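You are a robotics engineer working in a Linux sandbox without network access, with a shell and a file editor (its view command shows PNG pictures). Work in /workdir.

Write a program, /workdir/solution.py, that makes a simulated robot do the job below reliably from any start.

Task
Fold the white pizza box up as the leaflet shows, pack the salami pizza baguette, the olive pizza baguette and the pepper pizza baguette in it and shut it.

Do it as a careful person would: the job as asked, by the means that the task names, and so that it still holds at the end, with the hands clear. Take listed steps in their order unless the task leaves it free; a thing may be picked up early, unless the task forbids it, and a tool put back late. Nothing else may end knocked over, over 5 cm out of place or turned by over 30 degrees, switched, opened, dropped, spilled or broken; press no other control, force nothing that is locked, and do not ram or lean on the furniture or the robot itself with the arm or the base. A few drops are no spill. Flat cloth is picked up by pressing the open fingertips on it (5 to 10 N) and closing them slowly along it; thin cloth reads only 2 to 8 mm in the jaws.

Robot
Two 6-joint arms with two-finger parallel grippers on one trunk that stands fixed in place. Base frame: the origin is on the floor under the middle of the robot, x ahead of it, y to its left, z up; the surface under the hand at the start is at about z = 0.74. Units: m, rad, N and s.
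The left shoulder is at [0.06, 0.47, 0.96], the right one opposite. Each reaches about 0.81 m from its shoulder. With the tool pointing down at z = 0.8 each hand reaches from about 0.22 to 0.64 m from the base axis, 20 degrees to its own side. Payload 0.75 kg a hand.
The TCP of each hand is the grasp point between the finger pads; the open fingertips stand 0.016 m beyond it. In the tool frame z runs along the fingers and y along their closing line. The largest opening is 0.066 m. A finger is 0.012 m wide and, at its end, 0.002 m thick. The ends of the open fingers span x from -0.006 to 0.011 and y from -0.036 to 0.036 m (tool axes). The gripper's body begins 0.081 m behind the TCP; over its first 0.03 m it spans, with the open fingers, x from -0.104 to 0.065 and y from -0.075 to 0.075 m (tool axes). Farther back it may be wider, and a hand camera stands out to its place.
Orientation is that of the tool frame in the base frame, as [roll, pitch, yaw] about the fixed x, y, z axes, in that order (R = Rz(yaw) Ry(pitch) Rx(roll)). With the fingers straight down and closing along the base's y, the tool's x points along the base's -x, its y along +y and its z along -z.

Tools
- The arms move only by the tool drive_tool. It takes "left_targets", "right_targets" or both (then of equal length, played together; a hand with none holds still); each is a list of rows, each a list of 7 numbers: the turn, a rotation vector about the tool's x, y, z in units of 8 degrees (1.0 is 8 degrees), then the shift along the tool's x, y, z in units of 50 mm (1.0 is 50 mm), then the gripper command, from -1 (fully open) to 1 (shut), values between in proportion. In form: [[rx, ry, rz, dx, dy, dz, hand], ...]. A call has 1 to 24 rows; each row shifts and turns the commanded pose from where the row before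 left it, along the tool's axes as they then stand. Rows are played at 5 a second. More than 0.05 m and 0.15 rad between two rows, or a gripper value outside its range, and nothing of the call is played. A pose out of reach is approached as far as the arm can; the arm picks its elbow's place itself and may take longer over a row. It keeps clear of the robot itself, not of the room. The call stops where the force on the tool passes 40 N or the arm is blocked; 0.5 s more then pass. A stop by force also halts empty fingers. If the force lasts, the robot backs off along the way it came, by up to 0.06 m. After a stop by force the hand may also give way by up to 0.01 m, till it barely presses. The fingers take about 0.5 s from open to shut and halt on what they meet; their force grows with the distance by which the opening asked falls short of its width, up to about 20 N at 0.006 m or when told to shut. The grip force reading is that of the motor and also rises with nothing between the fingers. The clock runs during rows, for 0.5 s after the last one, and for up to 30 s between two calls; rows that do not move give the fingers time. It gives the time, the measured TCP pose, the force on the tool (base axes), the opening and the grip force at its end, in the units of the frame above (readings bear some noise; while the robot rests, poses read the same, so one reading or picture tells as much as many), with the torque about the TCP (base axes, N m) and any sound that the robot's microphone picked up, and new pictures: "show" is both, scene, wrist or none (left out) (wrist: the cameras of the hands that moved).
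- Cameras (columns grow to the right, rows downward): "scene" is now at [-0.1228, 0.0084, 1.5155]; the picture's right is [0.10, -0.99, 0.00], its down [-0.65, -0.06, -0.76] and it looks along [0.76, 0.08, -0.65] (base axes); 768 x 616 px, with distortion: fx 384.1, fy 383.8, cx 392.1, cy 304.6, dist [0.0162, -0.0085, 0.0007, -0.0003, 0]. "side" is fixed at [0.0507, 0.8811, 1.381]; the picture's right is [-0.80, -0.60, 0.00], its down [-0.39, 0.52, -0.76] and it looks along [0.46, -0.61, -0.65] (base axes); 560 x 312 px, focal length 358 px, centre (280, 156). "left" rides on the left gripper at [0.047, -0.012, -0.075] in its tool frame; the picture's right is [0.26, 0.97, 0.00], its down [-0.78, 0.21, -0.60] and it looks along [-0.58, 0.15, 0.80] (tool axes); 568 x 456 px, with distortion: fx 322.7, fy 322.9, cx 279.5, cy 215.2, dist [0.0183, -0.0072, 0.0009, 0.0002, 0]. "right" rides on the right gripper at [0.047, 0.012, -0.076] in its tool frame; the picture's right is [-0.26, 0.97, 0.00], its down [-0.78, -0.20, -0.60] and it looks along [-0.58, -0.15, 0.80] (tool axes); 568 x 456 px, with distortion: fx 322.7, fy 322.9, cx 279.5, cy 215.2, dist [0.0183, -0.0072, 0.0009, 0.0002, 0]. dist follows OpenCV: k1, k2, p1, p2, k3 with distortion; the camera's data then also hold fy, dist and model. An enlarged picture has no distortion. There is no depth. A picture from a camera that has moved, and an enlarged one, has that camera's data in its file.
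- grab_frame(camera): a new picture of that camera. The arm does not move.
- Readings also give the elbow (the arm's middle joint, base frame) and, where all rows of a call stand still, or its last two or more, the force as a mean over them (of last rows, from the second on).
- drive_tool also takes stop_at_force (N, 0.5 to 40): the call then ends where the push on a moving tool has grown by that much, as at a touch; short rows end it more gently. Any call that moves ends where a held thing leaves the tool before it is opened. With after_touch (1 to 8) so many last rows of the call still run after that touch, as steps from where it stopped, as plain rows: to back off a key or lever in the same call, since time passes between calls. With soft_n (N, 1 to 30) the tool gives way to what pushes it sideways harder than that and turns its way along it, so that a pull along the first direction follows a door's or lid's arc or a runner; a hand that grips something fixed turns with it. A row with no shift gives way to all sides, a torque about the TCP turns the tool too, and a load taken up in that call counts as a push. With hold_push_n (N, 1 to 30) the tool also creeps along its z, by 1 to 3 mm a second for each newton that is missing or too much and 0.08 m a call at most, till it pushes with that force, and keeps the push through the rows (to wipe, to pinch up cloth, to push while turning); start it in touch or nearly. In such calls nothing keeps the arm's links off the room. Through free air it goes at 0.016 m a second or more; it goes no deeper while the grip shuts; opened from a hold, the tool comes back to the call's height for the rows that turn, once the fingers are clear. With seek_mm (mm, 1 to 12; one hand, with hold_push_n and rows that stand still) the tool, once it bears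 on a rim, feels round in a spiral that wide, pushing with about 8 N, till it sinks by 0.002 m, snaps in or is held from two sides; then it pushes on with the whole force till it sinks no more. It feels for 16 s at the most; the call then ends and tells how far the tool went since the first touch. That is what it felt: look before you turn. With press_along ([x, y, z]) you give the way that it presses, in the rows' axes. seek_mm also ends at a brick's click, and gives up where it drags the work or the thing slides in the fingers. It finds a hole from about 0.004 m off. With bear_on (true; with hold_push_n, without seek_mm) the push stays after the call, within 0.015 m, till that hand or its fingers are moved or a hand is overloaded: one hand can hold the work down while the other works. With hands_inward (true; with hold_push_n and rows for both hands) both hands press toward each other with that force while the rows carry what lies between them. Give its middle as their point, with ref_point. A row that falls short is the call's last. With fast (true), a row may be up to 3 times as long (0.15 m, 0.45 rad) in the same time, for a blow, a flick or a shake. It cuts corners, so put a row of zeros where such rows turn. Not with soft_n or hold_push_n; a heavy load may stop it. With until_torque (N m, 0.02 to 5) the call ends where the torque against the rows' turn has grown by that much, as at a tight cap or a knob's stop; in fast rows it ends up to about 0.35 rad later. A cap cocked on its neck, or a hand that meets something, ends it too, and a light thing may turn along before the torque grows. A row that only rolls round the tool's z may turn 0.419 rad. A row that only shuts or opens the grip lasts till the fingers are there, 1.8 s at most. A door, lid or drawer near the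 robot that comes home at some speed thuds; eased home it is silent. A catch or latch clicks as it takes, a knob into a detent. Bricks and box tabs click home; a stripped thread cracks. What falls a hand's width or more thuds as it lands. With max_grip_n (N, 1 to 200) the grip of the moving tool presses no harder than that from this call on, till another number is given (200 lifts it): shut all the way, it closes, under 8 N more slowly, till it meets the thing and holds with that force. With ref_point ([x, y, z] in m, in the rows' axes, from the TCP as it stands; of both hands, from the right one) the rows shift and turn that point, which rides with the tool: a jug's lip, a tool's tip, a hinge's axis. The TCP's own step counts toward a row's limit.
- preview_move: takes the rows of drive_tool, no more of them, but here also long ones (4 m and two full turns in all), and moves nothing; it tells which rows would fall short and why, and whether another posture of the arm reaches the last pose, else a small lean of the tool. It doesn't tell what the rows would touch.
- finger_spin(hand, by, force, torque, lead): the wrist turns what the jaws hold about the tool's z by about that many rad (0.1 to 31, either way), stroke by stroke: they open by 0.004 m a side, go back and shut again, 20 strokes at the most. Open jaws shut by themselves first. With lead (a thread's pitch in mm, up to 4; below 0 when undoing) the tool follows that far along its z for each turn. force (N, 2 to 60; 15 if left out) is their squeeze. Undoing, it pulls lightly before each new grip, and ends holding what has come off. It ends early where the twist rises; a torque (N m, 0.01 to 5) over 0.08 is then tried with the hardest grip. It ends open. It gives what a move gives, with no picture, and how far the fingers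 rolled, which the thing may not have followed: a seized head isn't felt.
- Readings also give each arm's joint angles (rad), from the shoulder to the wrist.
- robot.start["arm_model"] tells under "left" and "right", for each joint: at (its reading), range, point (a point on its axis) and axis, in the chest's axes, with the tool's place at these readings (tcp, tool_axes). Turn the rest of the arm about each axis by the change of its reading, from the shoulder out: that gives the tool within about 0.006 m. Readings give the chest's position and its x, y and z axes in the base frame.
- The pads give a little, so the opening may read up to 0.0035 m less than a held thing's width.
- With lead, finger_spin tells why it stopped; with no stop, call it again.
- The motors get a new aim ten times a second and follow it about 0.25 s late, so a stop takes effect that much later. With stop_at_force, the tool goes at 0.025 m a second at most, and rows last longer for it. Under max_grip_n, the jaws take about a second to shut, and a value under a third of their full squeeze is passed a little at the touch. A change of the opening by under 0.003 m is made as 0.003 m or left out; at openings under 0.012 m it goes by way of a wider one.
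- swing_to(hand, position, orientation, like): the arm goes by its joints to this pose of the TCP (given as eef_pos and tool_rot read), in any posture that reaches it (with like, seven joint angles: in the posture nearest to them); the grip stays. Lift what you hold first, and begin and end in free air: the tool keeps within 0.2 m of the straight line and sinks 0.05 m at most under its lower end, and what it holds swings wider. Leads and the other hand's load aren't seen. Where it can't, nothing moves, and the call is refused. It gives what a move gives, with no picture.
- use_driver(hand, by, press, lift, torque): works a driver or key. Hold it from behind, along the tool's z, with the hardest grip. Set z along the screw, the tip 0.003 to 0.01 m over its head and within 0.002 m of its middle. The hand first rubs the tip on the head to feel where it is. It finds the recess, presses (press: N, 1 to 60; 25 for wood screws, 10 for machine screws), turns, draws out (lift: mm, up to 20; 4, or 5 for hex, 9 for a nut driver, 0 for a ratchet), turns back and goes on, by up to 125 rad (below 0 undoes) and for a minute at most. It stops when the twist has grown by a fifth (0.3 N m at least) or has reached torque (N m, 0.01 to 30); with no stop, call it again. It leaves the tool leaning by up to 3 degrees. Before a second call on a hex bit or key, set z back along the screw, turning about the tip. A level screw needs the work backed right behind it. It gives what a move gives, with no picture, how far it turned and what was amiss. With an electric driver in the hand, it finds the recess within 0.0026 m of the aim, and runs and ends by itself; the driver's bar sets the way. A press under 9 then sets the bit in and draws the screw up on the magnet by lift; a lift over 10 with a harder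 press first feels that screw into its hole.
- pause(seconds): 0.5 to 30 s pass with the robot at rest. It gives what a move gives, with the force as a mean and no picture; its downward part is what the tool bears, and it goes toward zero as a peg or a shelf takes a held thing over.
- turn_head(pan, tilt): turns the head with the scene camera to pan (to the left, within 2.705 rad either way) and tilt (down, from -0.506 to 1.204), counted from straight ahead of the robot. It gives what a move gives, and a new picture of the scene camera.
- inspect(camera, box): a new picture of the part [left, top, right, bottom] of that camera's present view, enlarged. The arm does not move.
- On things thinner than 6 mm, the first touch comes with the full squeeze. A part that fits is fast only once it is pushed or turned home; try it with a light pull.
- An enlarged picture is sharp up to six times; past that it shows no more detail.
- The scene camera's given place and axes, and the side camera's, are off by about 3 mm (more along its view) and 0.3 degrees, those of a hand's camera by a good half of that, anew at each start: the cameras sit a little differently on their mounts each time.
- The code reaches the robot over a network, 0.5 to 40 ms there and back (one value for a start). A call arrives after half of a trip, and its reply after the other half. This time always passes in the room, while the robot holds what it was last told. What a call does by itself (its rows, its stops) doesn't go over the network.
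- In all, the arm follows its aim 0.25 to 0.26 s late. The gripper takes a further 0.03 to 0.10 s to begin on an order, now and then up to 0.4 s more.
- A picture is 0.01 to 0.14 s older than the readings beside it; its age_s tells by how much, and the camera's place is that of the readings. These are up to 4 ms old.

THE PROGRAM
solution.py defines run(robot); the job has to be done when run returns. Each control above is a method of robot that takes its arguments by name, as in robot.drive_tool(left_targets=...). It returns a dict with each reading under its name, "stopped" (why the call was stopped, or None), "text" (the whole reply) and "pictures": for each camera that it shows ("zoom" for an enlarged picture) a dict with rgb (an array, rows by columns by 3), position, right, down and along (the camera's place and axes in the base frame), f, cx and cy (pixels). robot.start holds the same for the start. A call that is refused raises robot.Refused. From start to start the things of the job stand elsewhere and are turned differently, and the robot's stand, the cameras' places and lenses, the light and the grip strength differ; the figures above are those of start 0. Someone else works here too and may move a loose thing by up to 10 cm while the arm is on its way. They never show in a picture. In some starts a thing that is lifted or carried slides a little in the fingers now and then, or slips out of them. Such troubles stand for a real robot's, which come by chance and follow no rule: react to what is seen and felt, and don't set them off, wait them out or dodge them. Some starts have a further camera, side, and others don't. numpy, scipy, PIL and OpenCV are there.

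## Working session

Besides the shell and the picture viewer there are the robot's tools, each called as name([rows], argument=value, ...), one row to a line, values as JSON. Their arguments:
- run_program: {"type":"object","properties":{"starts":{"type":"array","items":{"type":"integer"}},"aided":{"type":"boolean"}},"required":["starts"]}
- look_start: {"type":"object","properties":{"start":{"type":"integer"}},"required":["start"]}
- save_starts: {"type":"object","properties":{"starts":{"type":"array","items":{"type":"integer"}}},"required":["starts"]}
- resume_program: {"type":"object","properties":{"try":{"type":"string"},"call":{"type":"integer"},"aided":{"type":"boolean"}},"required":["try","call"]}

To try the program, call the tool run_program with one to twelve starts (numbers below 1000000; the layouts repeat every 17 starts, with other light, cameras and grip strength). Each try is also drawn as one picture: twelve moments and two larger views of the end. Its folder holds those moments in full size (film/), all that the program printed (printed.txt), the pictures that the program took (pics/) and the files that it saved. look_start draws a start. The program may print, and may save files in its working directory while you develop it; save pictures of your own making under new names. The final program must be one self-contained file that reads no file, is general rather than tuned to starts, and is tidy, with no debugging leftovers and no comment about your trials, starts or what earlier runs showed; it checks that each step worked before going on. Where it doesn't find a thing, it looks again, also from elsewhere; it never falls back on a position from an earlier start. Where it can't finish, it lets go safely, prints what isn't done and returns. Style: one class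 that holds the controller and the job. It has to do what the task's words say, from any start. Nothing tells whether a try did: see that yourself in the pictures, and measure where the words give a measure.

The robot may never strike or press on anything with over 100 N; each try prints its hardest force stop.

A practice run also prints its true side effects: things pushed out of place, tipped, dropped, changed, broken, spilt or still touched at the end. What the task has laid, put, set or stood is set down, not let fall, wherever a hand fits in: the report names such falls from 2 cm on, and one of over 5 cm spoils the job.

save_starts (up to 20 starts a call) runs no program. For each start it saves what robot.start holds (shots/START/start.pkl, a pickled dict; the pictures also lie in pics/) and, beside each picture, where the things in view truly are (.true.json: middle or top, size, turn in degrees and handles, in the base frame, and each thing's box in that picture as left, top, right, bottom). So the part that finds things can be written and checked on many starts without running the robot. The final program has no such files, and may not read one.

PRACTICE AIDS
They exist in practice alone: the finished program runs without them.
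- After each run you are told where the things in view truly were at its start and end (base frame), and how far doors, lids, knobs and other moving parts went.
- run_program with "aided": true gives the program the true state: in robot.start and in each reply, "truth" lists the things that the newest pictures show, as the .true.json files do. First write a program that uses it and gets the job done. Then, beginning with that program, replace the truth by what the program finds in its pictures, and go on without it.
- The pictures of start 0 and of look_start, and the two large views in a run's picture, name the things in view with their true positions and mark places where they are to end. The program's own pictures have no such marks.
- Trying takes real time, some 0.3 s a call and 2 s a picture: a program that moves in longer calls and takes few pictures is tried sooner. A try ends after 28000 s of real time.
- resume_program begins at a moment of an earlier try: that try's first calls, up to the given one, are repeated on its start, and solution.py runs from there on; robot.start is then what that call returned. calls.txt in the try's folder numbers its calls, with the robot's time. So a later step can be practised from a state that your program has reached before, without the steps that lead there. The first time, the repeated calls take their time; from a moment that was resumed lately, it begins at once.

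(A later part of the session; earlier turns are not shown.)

```bash
cd /workdir && ls && cat mk.sh && wc -l src/* && cat src/a_head.py
```

```text
__pycache__
body.py
boxm.py
cal1.py
core.py
dev.json
dev.py
dev_solution.py
dry.py
dry2.py
ev.py
exp_near.py
fit061.pkl
geo0.py
id1.py
id2.py
id3.py
id4.py
id5.py
id6.py
id7.py
job.py
kin.py
lagfit.py
last.sh
lay.py
lg.py
m1.png
m2.png
mk.sh
montage.py
old_collect.py
ortho.py
pics
rep.py
runs
shots
sol_chain.py
sol_front.py
sol_main.py
solution.py
src
start0
wrap.py
#!/bin/bash
cd /workdir; cat src/a_head.py src/b_move.py src/c_see.py src/d_fold.py src/e_pack.py > job.py; python3 -m pyflakes job.py 2>/dev/null; python3 -c "import job"
  288 src/a_head.py
  286 src/b_move.py
  337 src/c_see.py
  377 src/d_fold.py
  274 src/e_pack.py
 1562 total
"""Fold a pizza box as its leaflet shows, pack three baguettes in it and shut it.

One filter holds the box's place, its hinge angles and the errors of the cameras and the arms.
It is fed by fitting the card's edges to pictures. Every step is planned in the box's frame,
checked by a new look and repeated if it has missed.

Box frame: the origin is under the middle of the bottom, X points away from the robot, Y toward
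the lid and Z up. A hand pose is (point between the fingertips, orientation, opening) in it.
Lengths are in metres. Angles are in degrees, except for joints and inside the filter.
"""
from functools import partial
from itertools import product
from types import SimpleNamespace

import cv2
import numpy as np
from scipy.ndimage import gaussian_filter1d, map_coordinates
from scipy.spatial import cKDTree
from scipy.spatial.transform import Rotation


def vec(*values):
    return np.array(values, float)


def unit(v):
    return v / (np.linalg.norm(v, axis=-1, keepdims=True) + 1e-12)


def sind(angle):
    return np.sin(np.radians(angle))


def cosd(angle):
    return np.cos(np.radians(angle))


def heading(v):
    return np.degrees(np.arctan2(v[1], v[0]))


def rotmat(v):
    return cv2.Rodrigues(np.asarray(v, float))[0]


def rotvec(matrix):
    return Rotation.from_matrix(matrix).as_rotvec()


def Rx(angle):
    return rotmat((np.radians(angle), 0, 0))


def Ry(angle):
    return rotmat((0, np.radians(angle), 0))


def Rz(angle):
    return rotmat((0, 0, np.radians(angle)))


def steps(first, last, size):
    """Even steps of at most this size, without the first value and with the last."""
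    return np.linspace(first, last, int(np.ceil(abs(last - first) / size)) + 1)[1:]


def block(*spans, spacing=0.014):
    """Points on the faces of a cuboid."""
    axes = [np.r_[low, steps(low, high, spacing)] for low, high in spans]
    return np.array([p for p in product(*axes) if any(v in span for v, span in zip(p, spans))])


def mirrored(outline):
    return [(-x, y) for x, y in outline[::-1]]


def symmetric(*half):
    return list(half) + mirrored(half)


# The arms.
SHOULDER = {"left": vec(0.06, 0.47, 0.96), "right": vec(0.06, -0.47, 0.96)}
SENSE = {"left": -1, "right": 1}
UPPER_ARM, UPPER_ARM_BEND, FOREARM, HAND = 0.30585, 0.1958, 0.300, 0.1997
TOOL_AXES = np.array([[0, 0, 1], [0, 1, 0], [-1, 0, 0]], float)
JOINT_RANGE = np.radians([[-170, -100, 14, -172, 6, -172], [170, 69, 170, 172, 124, 172]])
JOINT_EASE = np.radians([[-170, -90, 34, -170, 21, -170], [170, 65.5, 165, 170, 120, 170]])
PARKED = np.radians([-28, -14, 104, 0, 90, 0])
OPEN = 0.066
TIP = vec(0.002, 0, 0.016)
DOWN = np.diag([-1.0, 1, -1])
JAWS_X, JAWS_X_FLIPPED = Rz(-90) @ DOWN, Rz(90) @ DOWN
LEVEL = Ry(-90) @ JAWS_X
FINGER = block((-0.008, 0.008), (0, 0.02), (-0.09, -0.04))
FINGER = np.vstack([FINGER, block((-0.006, 0.006), (0, 0.004), (-0.028, 0))])
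HAND_BODY = {name: np.vstack([
    block((-0.035, 0.035), (-0.075, 0.075), (-0.111, -0.081)),
    block((-0.032, 0.032), (-0.03, 0.03), (-0.22, -0.111)),
    block((-0.104, -0.06), (-0.022, 0.022), (-0.125, -0.085)),
    block((-0.07, -0.03), (-0.015, 0.015), (-0.15, -0.115)),
    block((0.035, 0.065), (sense * 0.012 - 0.013, sense * 0.012 + 0.013), (-0.095, -0.068)),
]) - TIP for name, sense in SENSE.items()}
JOINT_STRIDE = np.radians([4, 4, 6, 8, 7, 8])

# The room: the middle of the arms' workspace, and heights over the table.
WORKSPACE = vec(0.48, 0.2, 0.74, 0)
PLATFORM_FRONT, PLATFORM_HEIGHT, CLUTTER_HEIGHT = 0.16, 0.093, 0.12

# The food. A shape is half its length, half its width and its corners' radius.
SAUCE, SAUCE_HEIGHT, TRAY, TRAY_FLOOR = (0.069, 0.021, 0.018), 0.02, (0.125, 0.1, 0.01), 0.004
SLOTS = {"salami": 0.055, "olive": -0.018, "pepper": -0.056}
LIFT = 0.08


def arm_frames(name, q):
    """The fingertip point, the tool's axes, and the axis and origin of each joint."""
    sense, q = SENSE[name], np.degrees(q)
    turret = Rz(sense * q[0])
    elbow = SHOULDER[name] + UPPER_ARM * (turret @ Ry(q[1] + np.degrees(UPPER_ARM_BEND) - 90))[:, 0]
    forearm = turret @ Ry(q[1] + q[2] - 90)
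    wrist = elbow + FOREARM * forearm[:, 0]
    rolled = forearm @ Rx(sense * q[3])
    tool = rolled @ Ry(q[4]) @ Rx(sense * q[5]) @ TOOL_AXES
    axes = [vec(0, 0, sense), turret[:, 1], turret[:, 1],
            sense * forearm[:, 0], rolled[:, 1], sense * tool[:, 2]]
    origins = [SHOULDER[name]] * 2 + [elbow] + [wrist] * 3
    return wrist + tool @ (TIP + (0, 0, HAND)), tool, np.array(axes), np.array(origins)


def arm_joints(name, point, tool):
    """The joint angles for a fingertip point and the tool's axes; a straight arm if too far."""
    sense = SENSE[name]
    wrist = point - tool @ (TIP + (0, 0, HAND)) - SHOULDER[name]
    span = min(np.linalg.norm(wrist), UPPER_ARM + FOREARM - 1e-6)
    rise = np.arctan2(wrist[2], np.hypot(*wrist[:2]))
    upper = rise + np.arccos((UPPER_ARM**2 + span**2 - FOREARM**2) / (2 * UPPER_ARM * span))
    fore = rise - np.arccos((FOREARM**2 + span**2 - UPPER_ARM**2) / (2 * FOREARM * span))
    m = (Rz(heading(wrist)) @ rotmat((0, -fore, 0))).T @ tool @ TOOL_AXES.T
    return vec(sense * np.radians(heading(wrist)), np.pi / 2 - upper - UPPER_ARM_BEND,
               upper - fore + UPPER_ARM_BEND, sense * np.arctan2(m[1, 0], -m[2, 0]),
               np.arccos(np.clip(m[0, 0], -1, 1)), sense * np.arctan2(m[0, 1], m[0, 2]))


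def within(q, limits):
    return bool(((q >= limits[0]) & (q <= limits[1])).all())


def by_finger(side, point, tool, opening, back=0.0):
    """The pose that puts one finger's inner face at a point, this far back from its end."""
    return point - tool @ vec(0, side * opening / 2, -back), tool, opening


def moved(pose, offset):
    return (pose[0] + offset, *pose[1:])


def drawn_back(pose, distance):
    return moved(pose, -distance * pose[1][:, 2])


def joint_lag(q, way):
    """How far the soft joints stay behind their aim, by weight and by friction."""
    out = UPPER_ARM * np.sin(q[1] + UPPER_ARM_BEND) + FOREARM * np.sin(q[1] + q[2]) - 0.42
    weight = vec(0, -1.2 - 2.5 * out, -0.5 - 0.5 * out, 0, 0.05, 0)
    return np.radians(weight + way * vec(0.15, 1.05 + 2.2 * out, 0.48, 0.2, 0.25, 0.15))


# The blank, drawn flat. Each panel has a parent, a point on its hinge, its axis and an outline.
CARD, WALL = 0.003, 0.0495
SIDE = [(0.1065, -0.1045), (0.156, -0.1045), (0.156, 0.1045), (0.1065, 0.1045)]
FRONT_EAR = [(0.11, -0.164), (0.1445, -0.164), (0.1545, -0.1445), (0.1545, -0.1033), (0.11, -0.1033)]
BACK_EAR = [(0.11, 0.1033), (0.1545, 0.1033), (0.1545, 0.14), (0.1445, 0.1595), (0.11, 0.1595)]
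WING = [(0.1015, 0.1625), (0.11, 0.164), (0.121, 0.172), (0.131, 0.184), (0.1433, 0.206),
        (0.1433, 0.3365), (0.1015, 0.352)]
PANELS = {
    "bottom": (None, None, None, symmetric((0.1065, -0.1065), (0.1065, 0.1065))),
    "near side": ("bottom", (-0.1065, 0), (0, 1), mirrored(SIDE)),
    "far side": ("bottom", (0.1065, 0), (0, -1), SIDE),
    "near back ear": ("near side", (0, 0.1033), (1, 0), mirrored(BACK_EAR)),
    "far back ear": ("far side", (0, 0.1033), (1, 0), BACK_EAR),
    "near front ear": ("near side", (0, -0.1033), (-1, 0), mirrored(FRONT_EAR)),
    "far front ear": ("far side", (0, -0.1033), (-1, 0), FRONT_EAR),
    "front wall": ("bottom", (0, -0.1065), (-1, 0), symmetric((0.108, -0.1567), (0.108, -0.1065))),
    "wall top": ("front wall", (0, -0.1557), (-1, 0), symmetric((0.1035, -0.1626), (0.1035, -0.1557))),
    "inner wall": ("wall top", (0, -0.1626), (-1, 0), symmetric(
        (0.043, -0.2105), (0.045, -0.2135), (0.077, -0.2135), (0.079, -0.2105), (0.101, -0.2105),
        (0.1035, -0.1626))),
    "back wall": ("bottom", (0, 0.1065), (1, 0), symmetric((0.107, 0.1065), (0.107, 0.1559))),
    "lid": ("back wall", (0, 0.1559), (1, 0), symmetric((0.103, 0.1559), (0.103, 0.359))),
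    "near wing": ("lid", (-0.1015, 0), (0, 1), mirrored(WING)),
    "far wing": ("lid", (0.1015, 0), (0, -1), WING),
    "flap": ("lid", (0, 0.3575), (1, 0), symmetric((0.0965, 0.3575), (0.086, 0.3995))),
}
NAMES = list(PANELS)
SIDES = {"far": 1, "near": -1}
LEAST_TO_SCOOP = {"far": 11, "near": 38}
TRIES = 4


def draw_blank():
    """A map of the flat blank, one cell a millimetre, that holds the number of each panel."""
    cells = np.full((700, 400), -1, np.int16)
    for number, (*_, outline) in enumerate(PANELS.values()):
        corners = np.round((np.array(outline) + (0.2, 0.25)) * 16000).astype(np.int32)
        cv2.fillPoly(cells, [corners], number, shift=4)
    return cells


BLANK = draw_blank()


def panel_at(points):
    cell = np.clip((points[..., :2] + (0.2005, 0.2505)) * 1000, 0, (399, 699)).astype(int)
    return BLANK[cell[..., 1], cell[..., 0]]


def sample_rims():
    """Points along every panel's outline: place, outward way, panel, and whether it is cut."""
    rows = []
    for number, (*_, outline) in enumerate(PANELS.values()):
        for a, b in zip(np.array(outline), np.roll(outline, -1, 0)):
            count, along = int(np.linalg.norm(b - a) / 0.006), unit(b - a)
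            rows += [(*(a + (b - a) * (k + 0.5) / count), 0, along[1], -along[0], 0, number)
                     for k in range(count)]
    rows = np.array(rows)
    point, out = rows[:, :3], rows[:, 3:6]
    return point, out, rows[:, 6].astype(int), panel_at(point + 0.0015 * out) < 0


def carried_by(hinge):
    """The panels that turn with this one."""
    return [hinge] + [n for child in NAMES if PANELS[child][0] == hinge for n in carried_by(child)]


def panel_frames(angles):
    """For hinge angles by name: how each panel is turned and shifted from the flat drawing."""
    frames = {"bottom": (np.eye(3), vec(0, 0, CARD / 2))}
    for name, (parent, pivot, axis, _) in list(PANELS.items())[1:]:
        turn, shift = frames[parent]
        turned = turn @ rotmat(vec(*axis, 0) * np.radians(angles[name]))
        frames[name] = turned, shift + (turn - turned) @ vec(*pivot, 0)
    return frames


RIM_POINT, RIM_OUT, RIM_PANEL, RIM_CUT = sample_rims()
FACE_POINT = np.array(list(product(np.arange(-0.15, 0.16, 0.012), np.arange(-0.21, 0.4, 0.012), [0])))
FACE_POINT = FACE_POINT[panel_at(FACE_POINT) >= 0]
CARD_POINT, CARD_PANEL = np.vstack([FACE_POINT, RIM_POINT]), np.r_[panel_at(FACE_POINT), RIM_PANEL]
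CARRIES = np.array([[name in carried_by(hinge) for hinge in NAMES[1:]] for name in NAMES])

# The filter's state. JITTER is the error of one picture alone, and BOX is x, y, z and yaw. An arm
# has six joint offsets, a shift of its base, and the shift and the turn of its camera's mount.
JITTER, HEAD, BOX, ANGLES = np.arange(6), np.arange(6, 12), np.arange(12, 16), np.arange(16, 30)
ARM = {"left": np.arange(30, 45), "right": np.arange(45, 60)}
HINGE = dict(zip(NAMES[1:], ANGLES))
ARM_DOUBT = np.r_[np.radians([1.3, 0.6, 0.6, 4, 2, 2.2]), 0.008, 0.004, 0.003, [0.0018] * 3, [0.002] * 3]
FIRST_DOUBT = np.r_[[1] * 6, 0.002, 0.002, 0.004, [0.004] * 3, 1, 1, 0.001, 1, [0.002] * 14,
                    ARM_DOUBT, ARM_DOUBT]


def project(picture, camera, points):
    """The pixels of points, for a camera given as its place and axes."""
    seen = (points - camera[0]) @ camera[1]
    depth = np.maximum(seen[..., 2], 1e-3)
    x, y = seen[..., 0] / depth, seen[..., 1] / depth
    if picture.get("dist") is not None:
        k1, k2, p1, p2, k3 = picture["dist"]
        r = np.minimum(x * x + y * y, 2)
        gain = 1 + r * (k1 + r * (k2 + r * k3))
        x, y = (x * gain + 2 * p1 * x * y + p2 * (r + 2 * x * x),
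                y * gain + 2 * p2 * x * y + p1 * (r + 2 * y * y))
    return np.stack([picture["cx"] + picture["f"] * x,
                     picture["cy"] + picture.get("fy", picture["f"]) * y], -1)


def sample(image, pixels, outside=0.0):
    return map_coordinates(image, [pixels[..., 1], pixels[..., 0]], order=1, cval=outside)


def disc(radius):
    return cv2.getStructuringElement(cv2.MORPH_ELLIPSE, (2 * int(radius) + 1,) * 2)


def outside(points, shape):
    """How far points lie outside a rounded rectangle; below 0 inside."""
    past = np.abs(points) - shape[:2] + shape[2]
    return np.linalg.norm(np.maximum(past, 0), axis=-1) + np.minimum(past.max(-1), 0) - shape[2]
```

```bash
cd /workdir && cat src/b_move.py
```

```text
class BoxPacker:
    """The controller and the job. A step that misses raises RuntimeError and is tried anew."""

    def __init__(self, robot):
        self.robot, self.reading, self.heard = robot, robot.start, ""
        self.state = np.zeros(len(FIRST_DOUBT))
        self.state[BOX] = WORKSPACE
        self.doubt = np.diag(FIRST_DOUBT**2)
        self.unseen, self.resting = set(), np.zeros(len(HINGE))
        self.random = np.random.default_rng(0)
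        self.edge, self.free = 0.25, (1.0, -1.0)
        self.tray = None
        self.tray_moved = vec(0, 0, 0)
        self.scene, self.surveyed = robot.start["pictures"]["scene"], False
        self.left, self.right = self.arms = [SimpleNamespace(name=name) for name in SHOULDER]
        for arm in self.arms:
            self.take_over(arm)
            arm.opening, arm.adrift = OPEN, True

    # ---- Driving the arms ----

    def call(self, control, **arguments):
        try:
            reply = getattr(self.robot, control)(**arguments)
        except self.robot.Refused as refusal:
            for arm in self.arms:
                arm.adrift = True
            raise RuntimeError(f"{control} was refused: {refusal}") from refusal
        if "left_eef_pos" in reply:
            self.reading = reply
        self.heard += "".join(line for line in reply["text"].split("\n") if "heard" in line)
        return reply

    def wait(self, seconds):
        for _ in range(seconds // 10):
            self.call("pause", seconds=10)

    def read(self, arm, name):
        return self.reading[f"{arm.name}_{name}"]

    def width(self, arm):
        return self.read(arm, "grip_width")

    def joints(self, arm):
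        tool = Rotation.from_euler("xyz", self.read(arm, "tool_rot")).as_matrix()
        return arm_joints(arm.name, self.read(arm, "eef_pos") + tool @ TIP, tool)

    def take_over(self, arm):
        """Go on from the measured pose, which is the commanded one after a stop."""
        arm.aim = arm.sent = arm.farthest = self.joints(arm)
        arm.way, arm.trim, arm.lead = np.zeros((3, 6))
        arm.adrift = False

    def regain(self, arm):
        """Make the commanded pose known again after the arm has given way by itself."""
        if arm.adrift:
            asked = self.joints(arm)
            self.call("swing_to", hand=arm.name, position=list(self.read(arm, "eef_pos")),
                      orientation=list(self.read(arm, "tool_rot")),
                      like=list(self.read(arm, "joint angles")))
            self.take_over(arm)
            arm.sent, arm.lead = asked, asked - arm.aim

    def hand(self, arm, q=None):
        """The pose at which the arm is aimed, or the one that it has at these joint readings."""
        errors = self.state[ARM[arm.name]]
        point, tool = arm_frames(arm.name, (arm.aim if q is None else q) + errors[:6])[:2]
        return self.to_box(point + errors[6:9]), self.box_frame()[1].T @ tool, arm.opening

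    def solve(self, arm, point, tool):
        errors = self.state[ARM[arm.name]]
        point, tool = self.to_room(point) - errors[6:9], self.box_frame()[1] @ tool
        return arm_joints(arm.name, point, tool) - errors[:6]

    def reaches(self, arm, point, tool):
        return within(self.solve(arm, point, tool)[1:3], JOINT_EASE[:, 1:3])

    def leaning(self, arm, point, tool):
        """The tool's axes, leaned toward the shoulder as far as the reach asks."""
        away = point - self.to_box(SHOULDER[arm.name])
        tools = [rotmat(unit(vec(away[1], -away[0], 0)) * np.radians(angle)) @ tool for angle in range(55)]
        return next((tool for tool in tools if self.reaches(arm, point, tool)), tools[-1])

    def facing(self, arm, point, least):
        """The axes of a tool with level fingertips that leans toward its side, easy on the joints."""
        away = heading(point - self.to_box(SHOULDER[arm.name]))
        tools = (Rz(away + SENSE[arm.name] * turn) @ Ry(-lean) @ DOWN
                 for lean in range(least, 55) for turn in range(0, 50, 3))
        easy = (tool for tool in tools if within(self.solve(arm, point, tool), JOINT_EASE))
        return next(easy, Rz(away) @ Ry(-55) @ DOWN)

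    def rows_to(self, arm, q, opening, leading):
        """The rows that bring the arm to these joint angles, led by what the joints will lag."""
        change = q - arm.farthest
        if leading:
            turned = (change * arm.way <= 0) & (np.abs(change) > 0.001)
            arm.way = np.where(turned, np.sign(change), arm.way)
            arm.lead = joint_lag(q, arm.way) + arm.trim
        arm.farthest = np.where((change * arm.way > 0) | (not leading), q, arm.farthest)
        (start, first), (end, last) = (arm_frames(arm.name, x)[:2] for x in (arm.sent, q + arm.lead))
        shift, turn = end - start - (last - first) @ TIP, rotvec(first.T @ last)
        count = int(max(np.linalg.norm(shift) / 0.049, np.linalg.norm(turn) / 0.148)) + 1
        arm.aim, arm.sent, arm.opening = q, q + arm.lead, opening
        return [np.r_[turn / count / np.radians(8), shift @ first @ rotmat(turn * k / count) / count / 0.05,
                      np.clip(1 - 2 * opening / OPEN, -1, 1)].tolist() for k in range(count)]

    def play(self, arms, courses, may_stop=False, **options):
        """Drive each arm through its (joints, opening) targets. Returns whether all were played."""
        for arm, course in zip(arms, courses):
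            if not all(within(q, JOINT_RANGE) for q, _ in course):
                raise RuntimeError(f"the {arm.name} arm doesn't reach")
        pressing = "hold_push_n" in options
        if pressing:
            options["press_along"] = (-arm_frames(arms[0].name, arms[0].sent)[1][2]).tolist()
            arms[0].adrift = True
        rows = []
        for targets in zip(*courses):
            new = [self.rows_to(arm, *target, not pressing) for arm, target in zip(arms, targets)]
            count = max(map(len, new))
            rows += zip(*(part + [[0.0] * 6 + part[-1][6:]] * (count - len(part)) for part in new))
        for first in range(0, len(rows), 24):
            parts = zip(arms, zip(*rows[first:first + 24]))
            targets = {f"{arm.name}_targets": list(part) for arm, part in parts}
            reply = self.call("drive_tool", **targets, **options)
            if reply["stopped"] or "out of reach" in reply["text"]:
                for arm in arms:
                    self.take_over(arm)
                    arm.adrift = True
                if may_stop:
                    return False
                raise RuntimeError(f"the arm was stopped: {reply['stopped'] or 'out of reach'}")
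        return True

    def follow(self, arm, poses, stride=0.025, **options):
        """Move the hand through these poses on straight ways."""
        course = []
        for start, end in zip([self.hand(arm)] + poses, poses):
            shift, turn = end[0] - start[0], rotvec(start[1].T @ end[1])
            count = max(1, np.linalg.norm(shift) / stride, np.linalg.norm(turn) / 0.096)
            course += [(self.solve(arm, start[0] + share * shift, start[1] @ rotmat(share * turn)),
                        start[2] + share * (end[2] - start[2])) for share in steps(0, 1, 1 / count)]
        return self.play([arm], [course], **options)

    def shift(self, arm, offset, **options):
        return self.follow(arm, [moved(self.hand(arm), offset)], **options)

    def set_jaws(self, arm, openings, **options):
        return self.play([arm], [[(arm.aim, opening) for opening in openings]], **options)

    def arrive(self, arm, pose):
        """Glide to a pose through free air, and trim the joints until the readings agree."""
        start = self.hand(arm)[0]
        self.follow(arm, [moved(pose, share * 0.015 * unit(start - pose[0])) for share in (1, 0.4, 0.12, 0)
                          if share * 0.015 <= np.linalg.norm(start - pose[0])])
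        for _ in range(3):
            point, tool, _ = self.hand(arm, self.joints(arm))
            if np.linalg.norm(point - pose[0]) < 0.0015 and np.linalg.norm(rotvec(tool.T @ pose[1])) < 0.01:
                break
            miss = arm.aim - self.joints(arm)
            miss[np.abs(miss) < 0.0012] = 0
            friction = joint_lag(arm.aim, 1) - joint_lag(arm.aim, 0)
            change = np.where(miss * arm.way < 0, -0.3 * np.sign(miss) * friction, 0.9 * miss)
            arm.trim = np.clip(arm.trim + change, -0.025, 0.025)
            arm.way, arm.farthest = np.where(miss != 0, np.sign(miss), arm.way), arm.aim
            self.set_jaws(arm, [arm.opening])

    def press_down(self, arm, force, **options):
        self.set_jaws(arm, [arm.opening] * 10, hold_push_n=force, **options)

    def drag(self, arm, offset, force):
        """Slide what lies under the fingertips, make up for what the arm trails, and lift off."""
        self.press_down(arm, force)
        goal = self.hand(arm, self.joints(arm))[0] + offset @ self.box_frame()[1]
        for _ in range(3):
            miss = (goal - self.hand(arm, self.joints(arm))[0]) * (1, 1, 0)
            if np.linalg.norm(miss) > 0.002:
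                self.shift(arm, miss, stride=0.007, hold_push_n=force)
        self.lift_off(arm)

    def lift_off(self, arm):
        self.regain(arm)
        self.shift(arm, (0, 0, 0.06))

    def carry(self, place, arms, poses, shares=None, **options):
        """Slide the box to a place (x, y). Each hand has one pose, or one for each share of the way."""
        start = self.state[BOX].copy()
        change = vec(*place, start[2], 0) - start
        if shares is None:
            shares = steps(0, 1, 0.008 / max(0.016, np.hypot(*change[:2]), 0.23 * abs(change[3])))
        courses = [[] for _ in arms]
        for number, share in enumerate(shares):
            self.state[BOX] = start + share * change
            for arm, course, pose in zip(arms, courses, poses):
                point, tool, opening = pose[number] if isinstance(pose, list) else pose
                course.append((self.solve(arm, point, tool), opening))
        self.state[BOX] = start
        self.play(arms, courses, **options)
        self.state[BOX] = start + change

    def body(self, arm, q, opening):
        """Points on the fingers, the hand and the forearm."""
        errors = self.state[ARM[arm.name]]
        point, tool, _, origins = arm_frames(arm.name, q + errors[:6])
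        finger = FINGER + (0, opening / 2, 0)
        hand = point + np.vstack([finger, finger * (1, -1, 1), HAND_BODY[arm.name]]) @ tool.T
        forearm = np.linspace(origins[2], origins[3], 16)[:, None] + 0.032 * np.vstack([np.eye(3), -np.eye(3)])
        return np.vstack([hand, forearm.reshape(-1, 3)]) + errors[6:9]

    def room_gap(self, points):
        """How far points stay from the platform, the table, the tray and the things beside them."""
        x, y, z = (points - (0, 0, self.state[BOX[2]])).T
        (right, left), front = self.free, self.edge - x
        solids = [(x - PLATFORM_FRONT, z - PLATFORM_HEIGHT), (front, z), (front, z - 0.025, y - right),
                  (front, z - CLUTTER_HEIGHT, np.minimum(y - right + 0.25, left - 0.01 - y))]
        return min(np.max(gaps, 0).min() for gaps in solids)

    def gaps(self, arm, targets):
        """How far the arm stays from everything else at each of these (joints, opening) targets."""
        other = self.left if arm is self.right else self.right
        near = cKDTree(np.vstack([self.card_points(), self.body(other, other.aim, other.opening)]))
        bodies = (self.body(arm, *target) for target in targets)
        return np.array([min(near.query(body, distance_upper_bound=0.05)[0].min(), self.room_gap(body))
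                         for body in bodies])

    def travel(self, arm, goal, opening):
        """Take the arm to these joint angles by the clearest of several routes."""
        self.regain(arm)
        arm.trim, routes = np.zeros(6), [[goal]]
        for lift in np.radians([6, 14, 26, 40]):
            up = vec(0, -lift, 0, 0, 0, 0)
            routes += [[arm.aim + up, goal + up, goal], [arm.aim + up, PARKED, goal + up, goal]]
        best = np.inf
        for route in routes:
            joints = [a + share * (b - a) for a, b in zip([arm.aim] + route, route)
                      for share in steps(0, 1, 1 / max(1, np.linalg.norm((b - a) / JOINT_STRIDE)))]
            if 0.1 * len(joints) < best and all(within(q, JOINT_RANGE) for q in joints):
                course = list(zip(joints, np.linspace(arm.opening, opening, len(joints) + 1)[1:]))
                gaps = self.gaps(arm, course)
                cost = 0.1 * len(course) + (np.maximum(0.045 - gaps, 0)**2).sum() / 0.012**2
                if cost < best and gaps[2:-2].min(initial=1) > 0.008:
                    best, chosen = cost, course
        if best == np.inf:
            raise RuntimeError(f"the {arm.name} arm finds no free way")
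        self.play([arm], [chosen])

    def park(self, arm):
        if np.abs(arm.aim - PARKED).max() > 0.1:
            self.travel(arm, PARKED, max(arm.opening, 0.03))

    def approach(self, arm, pose, hover=None):
        """Travel to a pose near the card, look from there, and glide in if the box still stands."""
        hover = hover or drawn_back(pose, 0.055)
        self.travel(arm, self.solve(arm, *hover[:2]), hover[2])
        before = self.to_room(pose[0])
        self.look(arm)
        if np.linalg.norm(self.to_room(pose[0]) - before) > 0.02:
            raise RuntimeError("the box has moved")
        self.follow(arm, [hover])
        self.arrive(arm, pose)

    def check_place(self, arm, slack, trouble):
        if np.linalg.norm(self.hand(arm, self.joints(arm))[0] - self.hand(arm)[0]) > slack:
            raise RuntimeError(trouble)

    def pinch(self, arm):
        self.set_jaws(arm, [0.022, 0.013, 0, 0, 0])
        self.check_pinch(arm)

    def holds(self, arm):
        return 0.0009 < self.width(arm) < 0.007

    def check_pinch(self, arm):
        if not self.holds(arm):
            raise RuntimeError(f"the {arm.name} hand doesn't hold the card")

    def let_go(self, arm, opening=0.026, back=0.06):
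        self.set_jaws(arm, [opening] * 3, max_grip_n=200)
        self.follow(arm, [drawn_back(self.hand(arm), back)])

    def clear_view(self, arm, angles):
        """Park an arm and see where the hinges stand that it has moved."""
        self.expect(angles)
        self.park(arm)
        self.look()
```

```bash
cd /workdir && cat src/d_fold.py
```

```text
    # ---- Holding and bending card ----

    def on_panel(self, panel, spot, angles=None):
        """Where a spot (x, y, z) of the flat drawing is at these hinge angles, and the panel's turn."""
        turn, shift = panel_frames({**self.angles(), **(angles or {})})[panel]
        return shift + turn @ spot, turn

    def grip_on(self, panel, spot, way, angles=None, flipped=True):
        """The pose that pinches a panel. Spot and the fingers' heading are those of the flat drawing."""
        point, turn = self.on_panel(panel, vec(*spot, 0), angles)
        return point, turn @ Rz(way) @ LEVEL @ Rz(180 * flipped), 0.0

    def take(self, arm, pose, opening=0.034):
        self.approach(arm, (*pose[:2], opening))
        self.pinch(arm)

    def crease(self, arm, pose, start, peak, rest, seconds):
        """Bend a pinched panel far past its place, let the crease set, and ease it back."""
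        self.follow(arm, [pose(angle) for angle in steps(start, peak, 4)])
        self.wait(seconds)
        self.check_pinch(arm)
        self.follow(arm, [pose(angle) for angle in steps(peak, rest, 4)])

    def stands_at(self, place, slack):
        return np.hypot(*(self.state[BOX[:2]] - place)) < slack and abs(self.state[BOX[3]]) < 5 * slack

    def folding_place(self, least=0.402, inset=0.07):
        """A place at the table's edge that both arms reach, with room for the flat blank."""
        return max(least, self.edge + inset), np.clip(0.2, self.free[0] + 0.23, self.free[1] - 0.41)

    # ---- Leaflet, step 2: the side walls ----

    def wall_spot(self):
        """Where along a side wall the left hand works, so that its wrist stays well bent."""
        return np.clip(0.25 - self.state[BOX[1]], -0.075, 0.06)

    def way_to_edge(self):
        """How far the blank has to slide for its near wall to overhang the table's edge."""
        x, y = self.folding_place(0.426, 0.133)
        return vec(x - 0.1065 - self.to_room((-0.1065, self.wall_spot(), 0))[0], y - self.state[BOX[1]], 0)

    def drag_blank(self):
        arm, point = self.left, vec(-0.02, 0.085, 0.011)
        self.approach(arm, (point, self.facing(arm, point, 0), 0.06))
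        way = self.way_to_edge()
        self.drag(arm, way, 8)
        self.state[BOX[:3]] += way
        self.clear_view(arm, {})

    def start_near_side(self):
        """With one finger on the bottom, the other hooks the overhanging wall and rolls it up."""
        arm = self.left
        self.attempt("bring the blank to the table's edge",
                     lambda: (np.abs(self.way_to_edge()) < (0.007, 0.02, 1)).all(), self.drag_blank)

        def pose(lean, width, opening, lift=0.0):
            return (*by_finger(1, vec(-0.101, y, 0.008 + lift), Ry(lean) @ JAWS_X, width)[:2], opening)

        y, start = self.wall_spot(), self.angle("near side")
        span = 0.004 + WALL * cosd(start + 13)
        self.approach(arm, pose(-13, 0.06, 0.06), pose(-13, 0.06, 0.06, 0.065))
        self.press_down(arm, 6)
        squeeze = [pose(-13, max(opening, span), opening) for opening in steps(0.06, span - 0.008, 0.0042)]
        self.follow(arm, squeeze + squeeze[-1:] * 2, hold_push_n=6, max_grip_n=8)
        width = self.width(arm)
        self.follow(arm, [pose(lean, width, arm.opening) for lean in steps(-13, 44, 4)], hold_push_n=6)
        self.follow(arm, [pose(27, width, OPEN, 0.01)], max_grip_n=200)
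        self.regain(arm)
        self.follow(arm, [pose(0, width, OPEN, 0.06)])
        self.clear_view(arm, {"near side": 26 + start})

    def start_far_side(self):
        """The left hand pins the far wall down while the right one tips the blank up about it."""
        wall, hinge = self.angle("near side") + 3, vec(0.1065, 0, CARD / 2)

        def pose(rise):
            for way in range(52, 53 + int(rise / 2)):
                point, tool, _ = self.grip_on("near side", (-0.1245, -0.128), way, {"near side": wall - 0.7 * rise})
                point, tool = hinge + Ry(rise) @ (point - hinge), Ry(rise) @ tool
                if self.reaches(self.right, point, tool):
                    break
            return point, tool, 0.0

        self.take(self.right, pose(0), 0.04)
        if self.angle("far side") < LEAST_TO_SCOOP["far"]:
            self.approach(self.left, (vec(0.118, 0.04, 0.011), DOWN, 0.0))
            self.press_down(self.left, 12, bear_on=True)
            self.follow(self.right, [pose(rise) for rise in np.r_[steps(0, 52, 2.5), steps(52, 27, 2.5)]])
            self.regain(self.left)
            self.shift(self.left, (0.02, 0, 0.06))
            self.follow(self.right, [pose(rise) for rise in steps(27, 0, 2.5)])
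            self.clear_view(self.left, {"far side": 17, "near side": 75})

    def crease_side(self, side):
        """Close the jaws round a wall so that it stands up between them, and crease it."""
        arm, wall, sense = self.left, f"{side} side", SIDES[side]
        start = self.angle(wall)
        if start < LEAST_TO_SCOOP[side]:
            raise RuntimeError(f"the {wall} has stayed flat")
        y, depth = self.wall_spot(), min(0.022, WALL * sind(start) - 0.002)

        def scooping(opening):
            angle = max(start, heading((max(opening - CARD, 0), depth)))
            edge = self.on_panel(wall, vec(sense * 0.156, y, 0), {wall: angle})[0]
            edge[0] += sense * max(0, opening - 0.026) / 3
            point = by_finger(sense, edge, JAWS_X, max(opening, CARD), depth)[0]
            return point, JAWS_X, opening * (opening > 0.012)

        def bent(angle):
            spot = sense * (0.156 - depth), y
            return moved(self.grip_on(wall, spot, 90 + 90 * sense, {wall: angle}, sense > 0), (0, 0, 0.002))

        self.approach(arm, scooping(0.05))
        self.follow(arm, [scooping(w) for w in (*steps(0.05, 0.026, 0.006), *steps(0.026, 0.002, 0.003), 0, 0)])
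        self.check_pinch(arm)
        self.crease(arm, bent, 90, 144, 86, 30)
        if side == "near" and not self.stands_at(self.folding_place(), 0.01):
            self.carry(self.folding_place(), [arm], [bent(86)])
        self.let_go(arm)
        if side == "far" and self.holds(self.right):
            self.let_go(self.right)
            self.park(self.right)
        self.clear_view(arm, {wall: 84})

    def raise_near_side(self):
        self.attempt("start the near side wall", lambda: self.angle("near side") > LEAST_TO_SCOOP["near"],
                     self.start_near_side)
        self.crease_side("near")

    def raise_far_side(self):
        if self.angle("near side") < 70 or not self.stands_at(self.folding_place(), 0.025):
            self.raise_near_side()
        if self.angle("far side") < 55:
            self.start_far_side()
        self.crease_side("far")

    # ---- Step 3: the ears ----

    def near_wall_grip(self, angle):
        return self.grip_on("near side", (-0.132, 0.035), -20, {"near side": angle})

    def restore_blank(self):
        """Bring the half-folded blank back to where it is worked on, if it has strayed."""
        if not self.stands_at(self.folding_place(), 0.025):
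            pose = self.near_wall_grip(self.angle("near side") + 1)
            self.take(self.left, pose)
            self.carry(self.folding_place(), [self.left], [pose])
            self.let_go(self.left)
            self.clear_view(self.left, {})

    def fold_back_ear(self, side):
        ear, wall, sense = f"{side} back ear", f"{side} side", SIDES[side]

        def pose(angle):
            return self.grip_on(ear, (sense * 0.1335, 0.149), 90 + 90 * sense, {ear: angle, wall: 85})

        self.take(self.left, pose(self.angle(ear)), 0.03)
        self.crease(self.left, pose, self.angle(ear), 150, 84, 20)
        self.let_go(self.left, 0.024)
        self.clear_view(self.left, {ear: 82, wall: 84})

    def fold_front_ear(self, side):
        """Sweep an ear in with the shut fingers, as the wrist can't turn that far here."""
        arm, ear, sense = self.left, f"{side} front ear", SIDES[side]

        def pose(angle, lift=0.0, off=0.009):
            point = self.on_panel(ear, vec(sense * 0.156, -0.1433, -off), {ear: angle})[0]
            point[2] = 0.05 + lift
            farthest = point + 0.02 * unit(point - self.to_box(SHOULDER[arm.name]))
            tool = self.leaning(arm, farthest, Rx(-27) @ JAWS_X_FLIPPED)
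            return point + 0.02 * tool[:, 2], tool, 0.0

        start = self.angle(ear)
        self.approach(arm, pose(start, 0, 0.018), pose(start, 0.05, 0.018))
        self.follow(arm, [pose(angle) for angle in steps(start, 133, 9)])
        self.wait(20)
        self.follow(arm, [pose(angle) for angle in steps(133, 60, 10)] + [pose(60, 0.05)])
        self.clear_view(arm, {ear: 88, f"{side} side": 84})

    def open_ears(self):
        return [(side, end) for end in ("back", "front") for side in SIDES
                if self.angle(f"{side} {end} ear") < 72]

    def fold_ears(self):
        self.restore_blank()
        point = vec(0, -0.19, 0.011)
        pose = point, self.facing(self.right, point, 36), 0.04
        self.approach(self.right, pose, moved(pose, (0, 0, 0.06)))
        self.press_down(self.right, 8, bear_on=True)
        for side, end in self.open_ears():
            (self.fold_back_ear if end == "back" else self.fold_front_ear)(side)
        self.lift_off(self.right)
        self.clear_view(self.right, {})

    # ---- Steps 4 to 6: the front wall ----

    def front_angles(self, rise, fold):
        top = min(max(fold / 2, fold - 13), 90)
        return {"front wall": rise, "wall top": top, "inner wall": fold - top}

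    def front_fold(self):
        return self.angle("wall top") + self.angle("inner wall")

    def raise_front(self):
        """The left hand holds the near wall while the right one's fingers roll the front up and over."""
        left, right = self.arms
        rise, fold = self.angle("front wall"), self.front_fold()
        out = 0.092 if fold < 35 else 0.04

        def pushing(rise, fold, out=out, off=0.005):
            panel = "inner wall" if out > 0.05 else "front wall"
            point = self.on_panel(panel, vec(-0.075, -0.1065 - out, -off), self.front_angles(rise, fold))[0]
            point[2] = max(point[2], 0.008)
            return point, self.facing(right, point, 38), 0.0

        held = self.near_wall_grip(self.angle("near side") + 1)
        self.take(left, held, 0.03)
        if rise < 20:
            beside = moved(pushing(0, 0, 0.095), (0, -0.032, 0.008))
            self.approach(right, moved(beside, (0, 0, 0.018)), moved(beside, (0, 0, 0.06)))
            self.shift(left, (0.009, 0, 0.06), stride=0.01)
            self.follow(right, [beside, pushing(0, 0, 0.095)], stride=0.008)
        else:
            self.approach(right, pushing(rise, fold, off=0.018))
        held = moved(self.near_wall_grip(92), (0, 0, -0.002))
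        self.follow(left, [held], stride=0.01)
        rises = steps(max(rise, 5), 90, 4)
        x, y = self.folding_place(0.375 + np.clip(self.state[BOX[1]] - 0.1, 0, 0.027))
        place = x, np.clip(0.19, y - 0.09, y)
        self.carry(place, self.arms, [held, [pushing(angle, fold) for angle in rises]], 1 - cosd(rises))
        self.follow(right, [pushing(90, angle, 0.085) for angle in (fold, *steps(fold, 120, 8))])
        point = self.hand(right)[0]
        away = heading(point - self.to_box(SHOULDER["right"]))
        self.follow(right, [(point, self.leaning(right, point, Rz(away + turn) @ Ry(-lean) @ DOWN), 0.0)
                            for turn, lean in ((0, 25), (-30, 45))])
        self.let_go(left, 0.03, 0.07)
        squared = {f"{side} {part}": 90 for side in SIDES for part in ("side", "front ear")}
        self.clear_view(left, {**self.front_angles(90, 103), **squared})
        if self.angle("front wall") < 80 or self.front_fold() < 60:
            raise RuntimeError("the front wall hasn't rolled over")

    def lock_front(self):
        """Straddle the front, squeeze the inner wall down, and rock it till its tabs click."""
        self.restore_blank()
        self.raise_front()
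        arm, x, start = self.left, 0.045, self.front_fold()
        pitch = next((pitch for pitch in range(0, 30, 3)
                      if self.reaches(arm, vec(x, -0.108, 0.01), Rx(3) @ Ry(-pitch) @ DOWN)), 30)

        def pose(fold, lift=0.0, gap=0.004):
            point = self.on_panel("inner wall", vec(x, -0.2036, -0.0025), self.front_angles(90, fold))[0]
            return by_finger(1, point + (0, 0, lift), Rx(-3) @ Ry(-pitch) @ DOWN, point[1] + 0.108 + gap)

        self.approach(arm, pose(start, 0.025, 0.011), pose(start, 0.06, 0.011))
        self.follow(arm, [pose(start, 0, 0.011)] + [pose(fold) for fold in steps(start, 118, 5)], stride=0.008)
        self.follow(self.right, [moved(drawn_back(self.hand(self.right), 0.05), (0, 0, 0.025))])
        self.park(self.right)
        self.heard = ""
        self.follow(arm, [pose(fold, -0.003) for fold in steps(118, 136, 5)], may_stop=True)
        self.check_place(arm, 0.018, "the fingers have landed on the front wall")
        for poses in ([pose(fold, -0.004, 0.002) for fold in steps(136, 160, 5)],
                      [pose(160, -0.004, 0.002)] * 2,
                      [(*pose(fold, 0, 0)[:2], 0.0) for fold in (165, 170, 175, 180, 180, 180)],
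                      [(*pose(180, lift, 0)[:2], 0.0) for lift in (0.002, 0.004, 0.006, 0.008, 0.008)]):
            self.follow(arm, poses, may_stop=True)
        for number, roll in enumerate((-10, 3) * 6):
            tool = Rx(roll) @ Ry(-pitch) @ DOWN
            point = by_finger(-1, vec(x, -0.108, 0.013), tool, self.width(arm))[0]
            self.follow(arm, [(point, tool, 0.0)] * 3, stride=0.002, may_stop=True)
            if roll > 0 and number > 2 and self.heard.count("click") >= 2:
                break
        self.let_go(arm, 0.04, 0.07)
        self.clear_view(arm, self.front_angles(90, 180))

    # ---- Steps 7 and 8: the lid, its wings and its flap ----

    def box_grip(self, roll=0.0, lift=0.0):
        """The right hand's pinch on the near wall, with the box rolled about the blank's far edge."""
        point, tool, _ = self.grip_on("near side", (-0.133, -0.045), 47, {"near side": 90})
        pivot = vec(0.13, 0, 0)
        return pivot + Ry(roll) @ (point - pivot) + (0, 0, lift), Ry(roll) @ tool, 0.0

    def hold_box(self, place, slack=0.012):
        """Pinch the near wall with the right hand, bring the box to a place and hold it down."""
        arm = self.right
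        if not self.holds(arm):
            self.take(arm, self.box_grip(), 0.03)
        if not self.stands_at(place, slack):
            self.follow(arm, [self.box_grip()])
            self.carry(place, [arm], [self.box_grip()])
        self.follow(arm, [self.box_grip(lift=-0.003)])
        self.look()

    def release_box(self):
        if self.holds(self.right):
            self.follow(self.right, [self.box_grip()])
            self.let_go(self.right, back=0.075)
            self.clear_view(self.right, {})

    def lid_place(self):
        return max(0.41, self.edge + 0.09), np.clip(0.17, self.free[0] + 0.125, self.free[1] - 0.33)

    def flap_grip(self, x, back, lid, flap):
        return self.grip_on("flap", (x, 0.3755), -68, {"back wall": back, "lid": lid, "flap": flap})

    def raise_lid(self):
        """Slip a finger under the flap while the blank is rolled, pinch it and draw the lid up."""
        left, right = self.arms
        x, start = -0.04, self.angle("back wall")

        def under(rise, opening=0.045):
            edge = self.on_panel("flap", vec(x, 0.3995, 0), {"back wall": 0.55 * rise, "lid": 0.45 * rise, "flap": 0})
            tool = Rx(-45 - rise / 3) @ Ry(-22) @ DOWN
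            return (*by_finger(1, edge[0], tool, max(opening, CARD), 0.022)[:2], opening)

        if start + self.angle("lid") < 12:
            place = self.lid_place()
            self.hold_box((place[0], np.clip(self.free[1] - 0.6, self.free[0] + 0.125, place[1])))
            beside, beneath = (by_finger(1, vec(x, *at), under(0)[1], 0.045) for at in ((0.41, 0.015), (0.381, 0.006)))
            self.approach(left, moved(beside, (0, 0.008, 0.025)), moved(beside, (0, -0.01, 0.08)))
            self.follow(right, [self.box_grip(roll) for roll in steps(0, 15, 3)])
            self.follow(left, [beside, beneath], stride=0.008)
            self.follow(right, [self.box_grip(roll) for roll in steps(15, 0, 3)] + [self.box_grip(lift=-0.003)])
            self.follow(left, [under(rise) for rise in steps(3, 30, 3)]
                        + [under(30, opening) for opening in (0.037, 0.029, 0.021, 0.013, 0, 0, 0)])
            self.check_pinch(left)
            start = 16.5
        else:
            self.hold_box(self.lid_place())
            self.take(left, self.flap_grip(x, start, self.angle("lid"), self.angle("flap")), 0.04)
        backs = steps(start, 90, 2.5)
        poses = [self.flap_grip(x, back, 13.5 + back / 8, 0) for back in backs]
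        self.carry(self.lid_place(), self.arms, [poses, self.box_grip(lift=-0.003)], steps(0, 1, 1 / len(backs)))
        self.follow(left, [self.flap_grip(x, 90, lid, 0) for lid in (27, 30, 33)])
        self.wait(20)
        self.check_pinch(left)
        self.follow(left, [self.flap_grip(x, back, 0.4 * back, 0) for back in steps(85, 50, 5)])
        self.let_go(left, 0.04, 0.05)
        self.clear_view(left, {"back wall": 42, "lid": 20, "flap": 0})

    def lid_is_up(self):
        return self.angle("back wall") + self.angle("lid") > 46

    def fold_wing(self, side):
        wing, sense = f"{side} wing", SIDES[side]
        self.attempt("raise the lid", self.lid_is_up, self.raise_lid)
        self.hold_box(self.lid_place())

        def pose(angle):
            slant = 28 if side == "near" else np.clip(12 + angle / 5, 12, 28)
            return self.grip_on(wing, (sense * 0.1255, 0.3215), -90 - sense * slant, {wing: angle})

        self.take(self.left, pose(self.angle(wing)), 0.04)
        self.crease(self.left, pose, self.angle(wing), 150, 95, 40)
        self.let_go(self.left, 0.024, 0.075)
        self.clear_view(self.left, {wing: 84, **{name: self.angle(name) for name in ("back wall", "lid", "flap")}})

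    def fold_flap(self):
        self.attempt("raise the lid", self.lid_is_up, self.raise_lid)
        self.hold_box(self.lid_place())
        back, lid, start = map(self.angle, ("back wall", "lid", "flap"))

        def pose(angle):
            share = np.clip((angle - start) / 50, 0, 1)
            return self.flap_grip(0.02, back + (42 - back) * share, lid + (13 - lid) * share, angle)

        self.take(self.left, pose(start), 0.04)
        self.crease(self.left, pose, start, 145, 95, 40)
        self.let_go(self.left, 0.03, 0.05)
        self.clear_view(self.left, {"back wall": 42, "lid": 16, "flap": 83})

    def fold_lid_edges(self):
        for side in ("near", "far"):
            self.attempt(f"fold the {side} wing in", lambda: self.angle(f"{side} wing") > 81.5,
                         lambda: self.fold_wing(side))
        self.attempt("fold the flap in", lambda: self.angle("flap") > 74, self.fold_flap)
```

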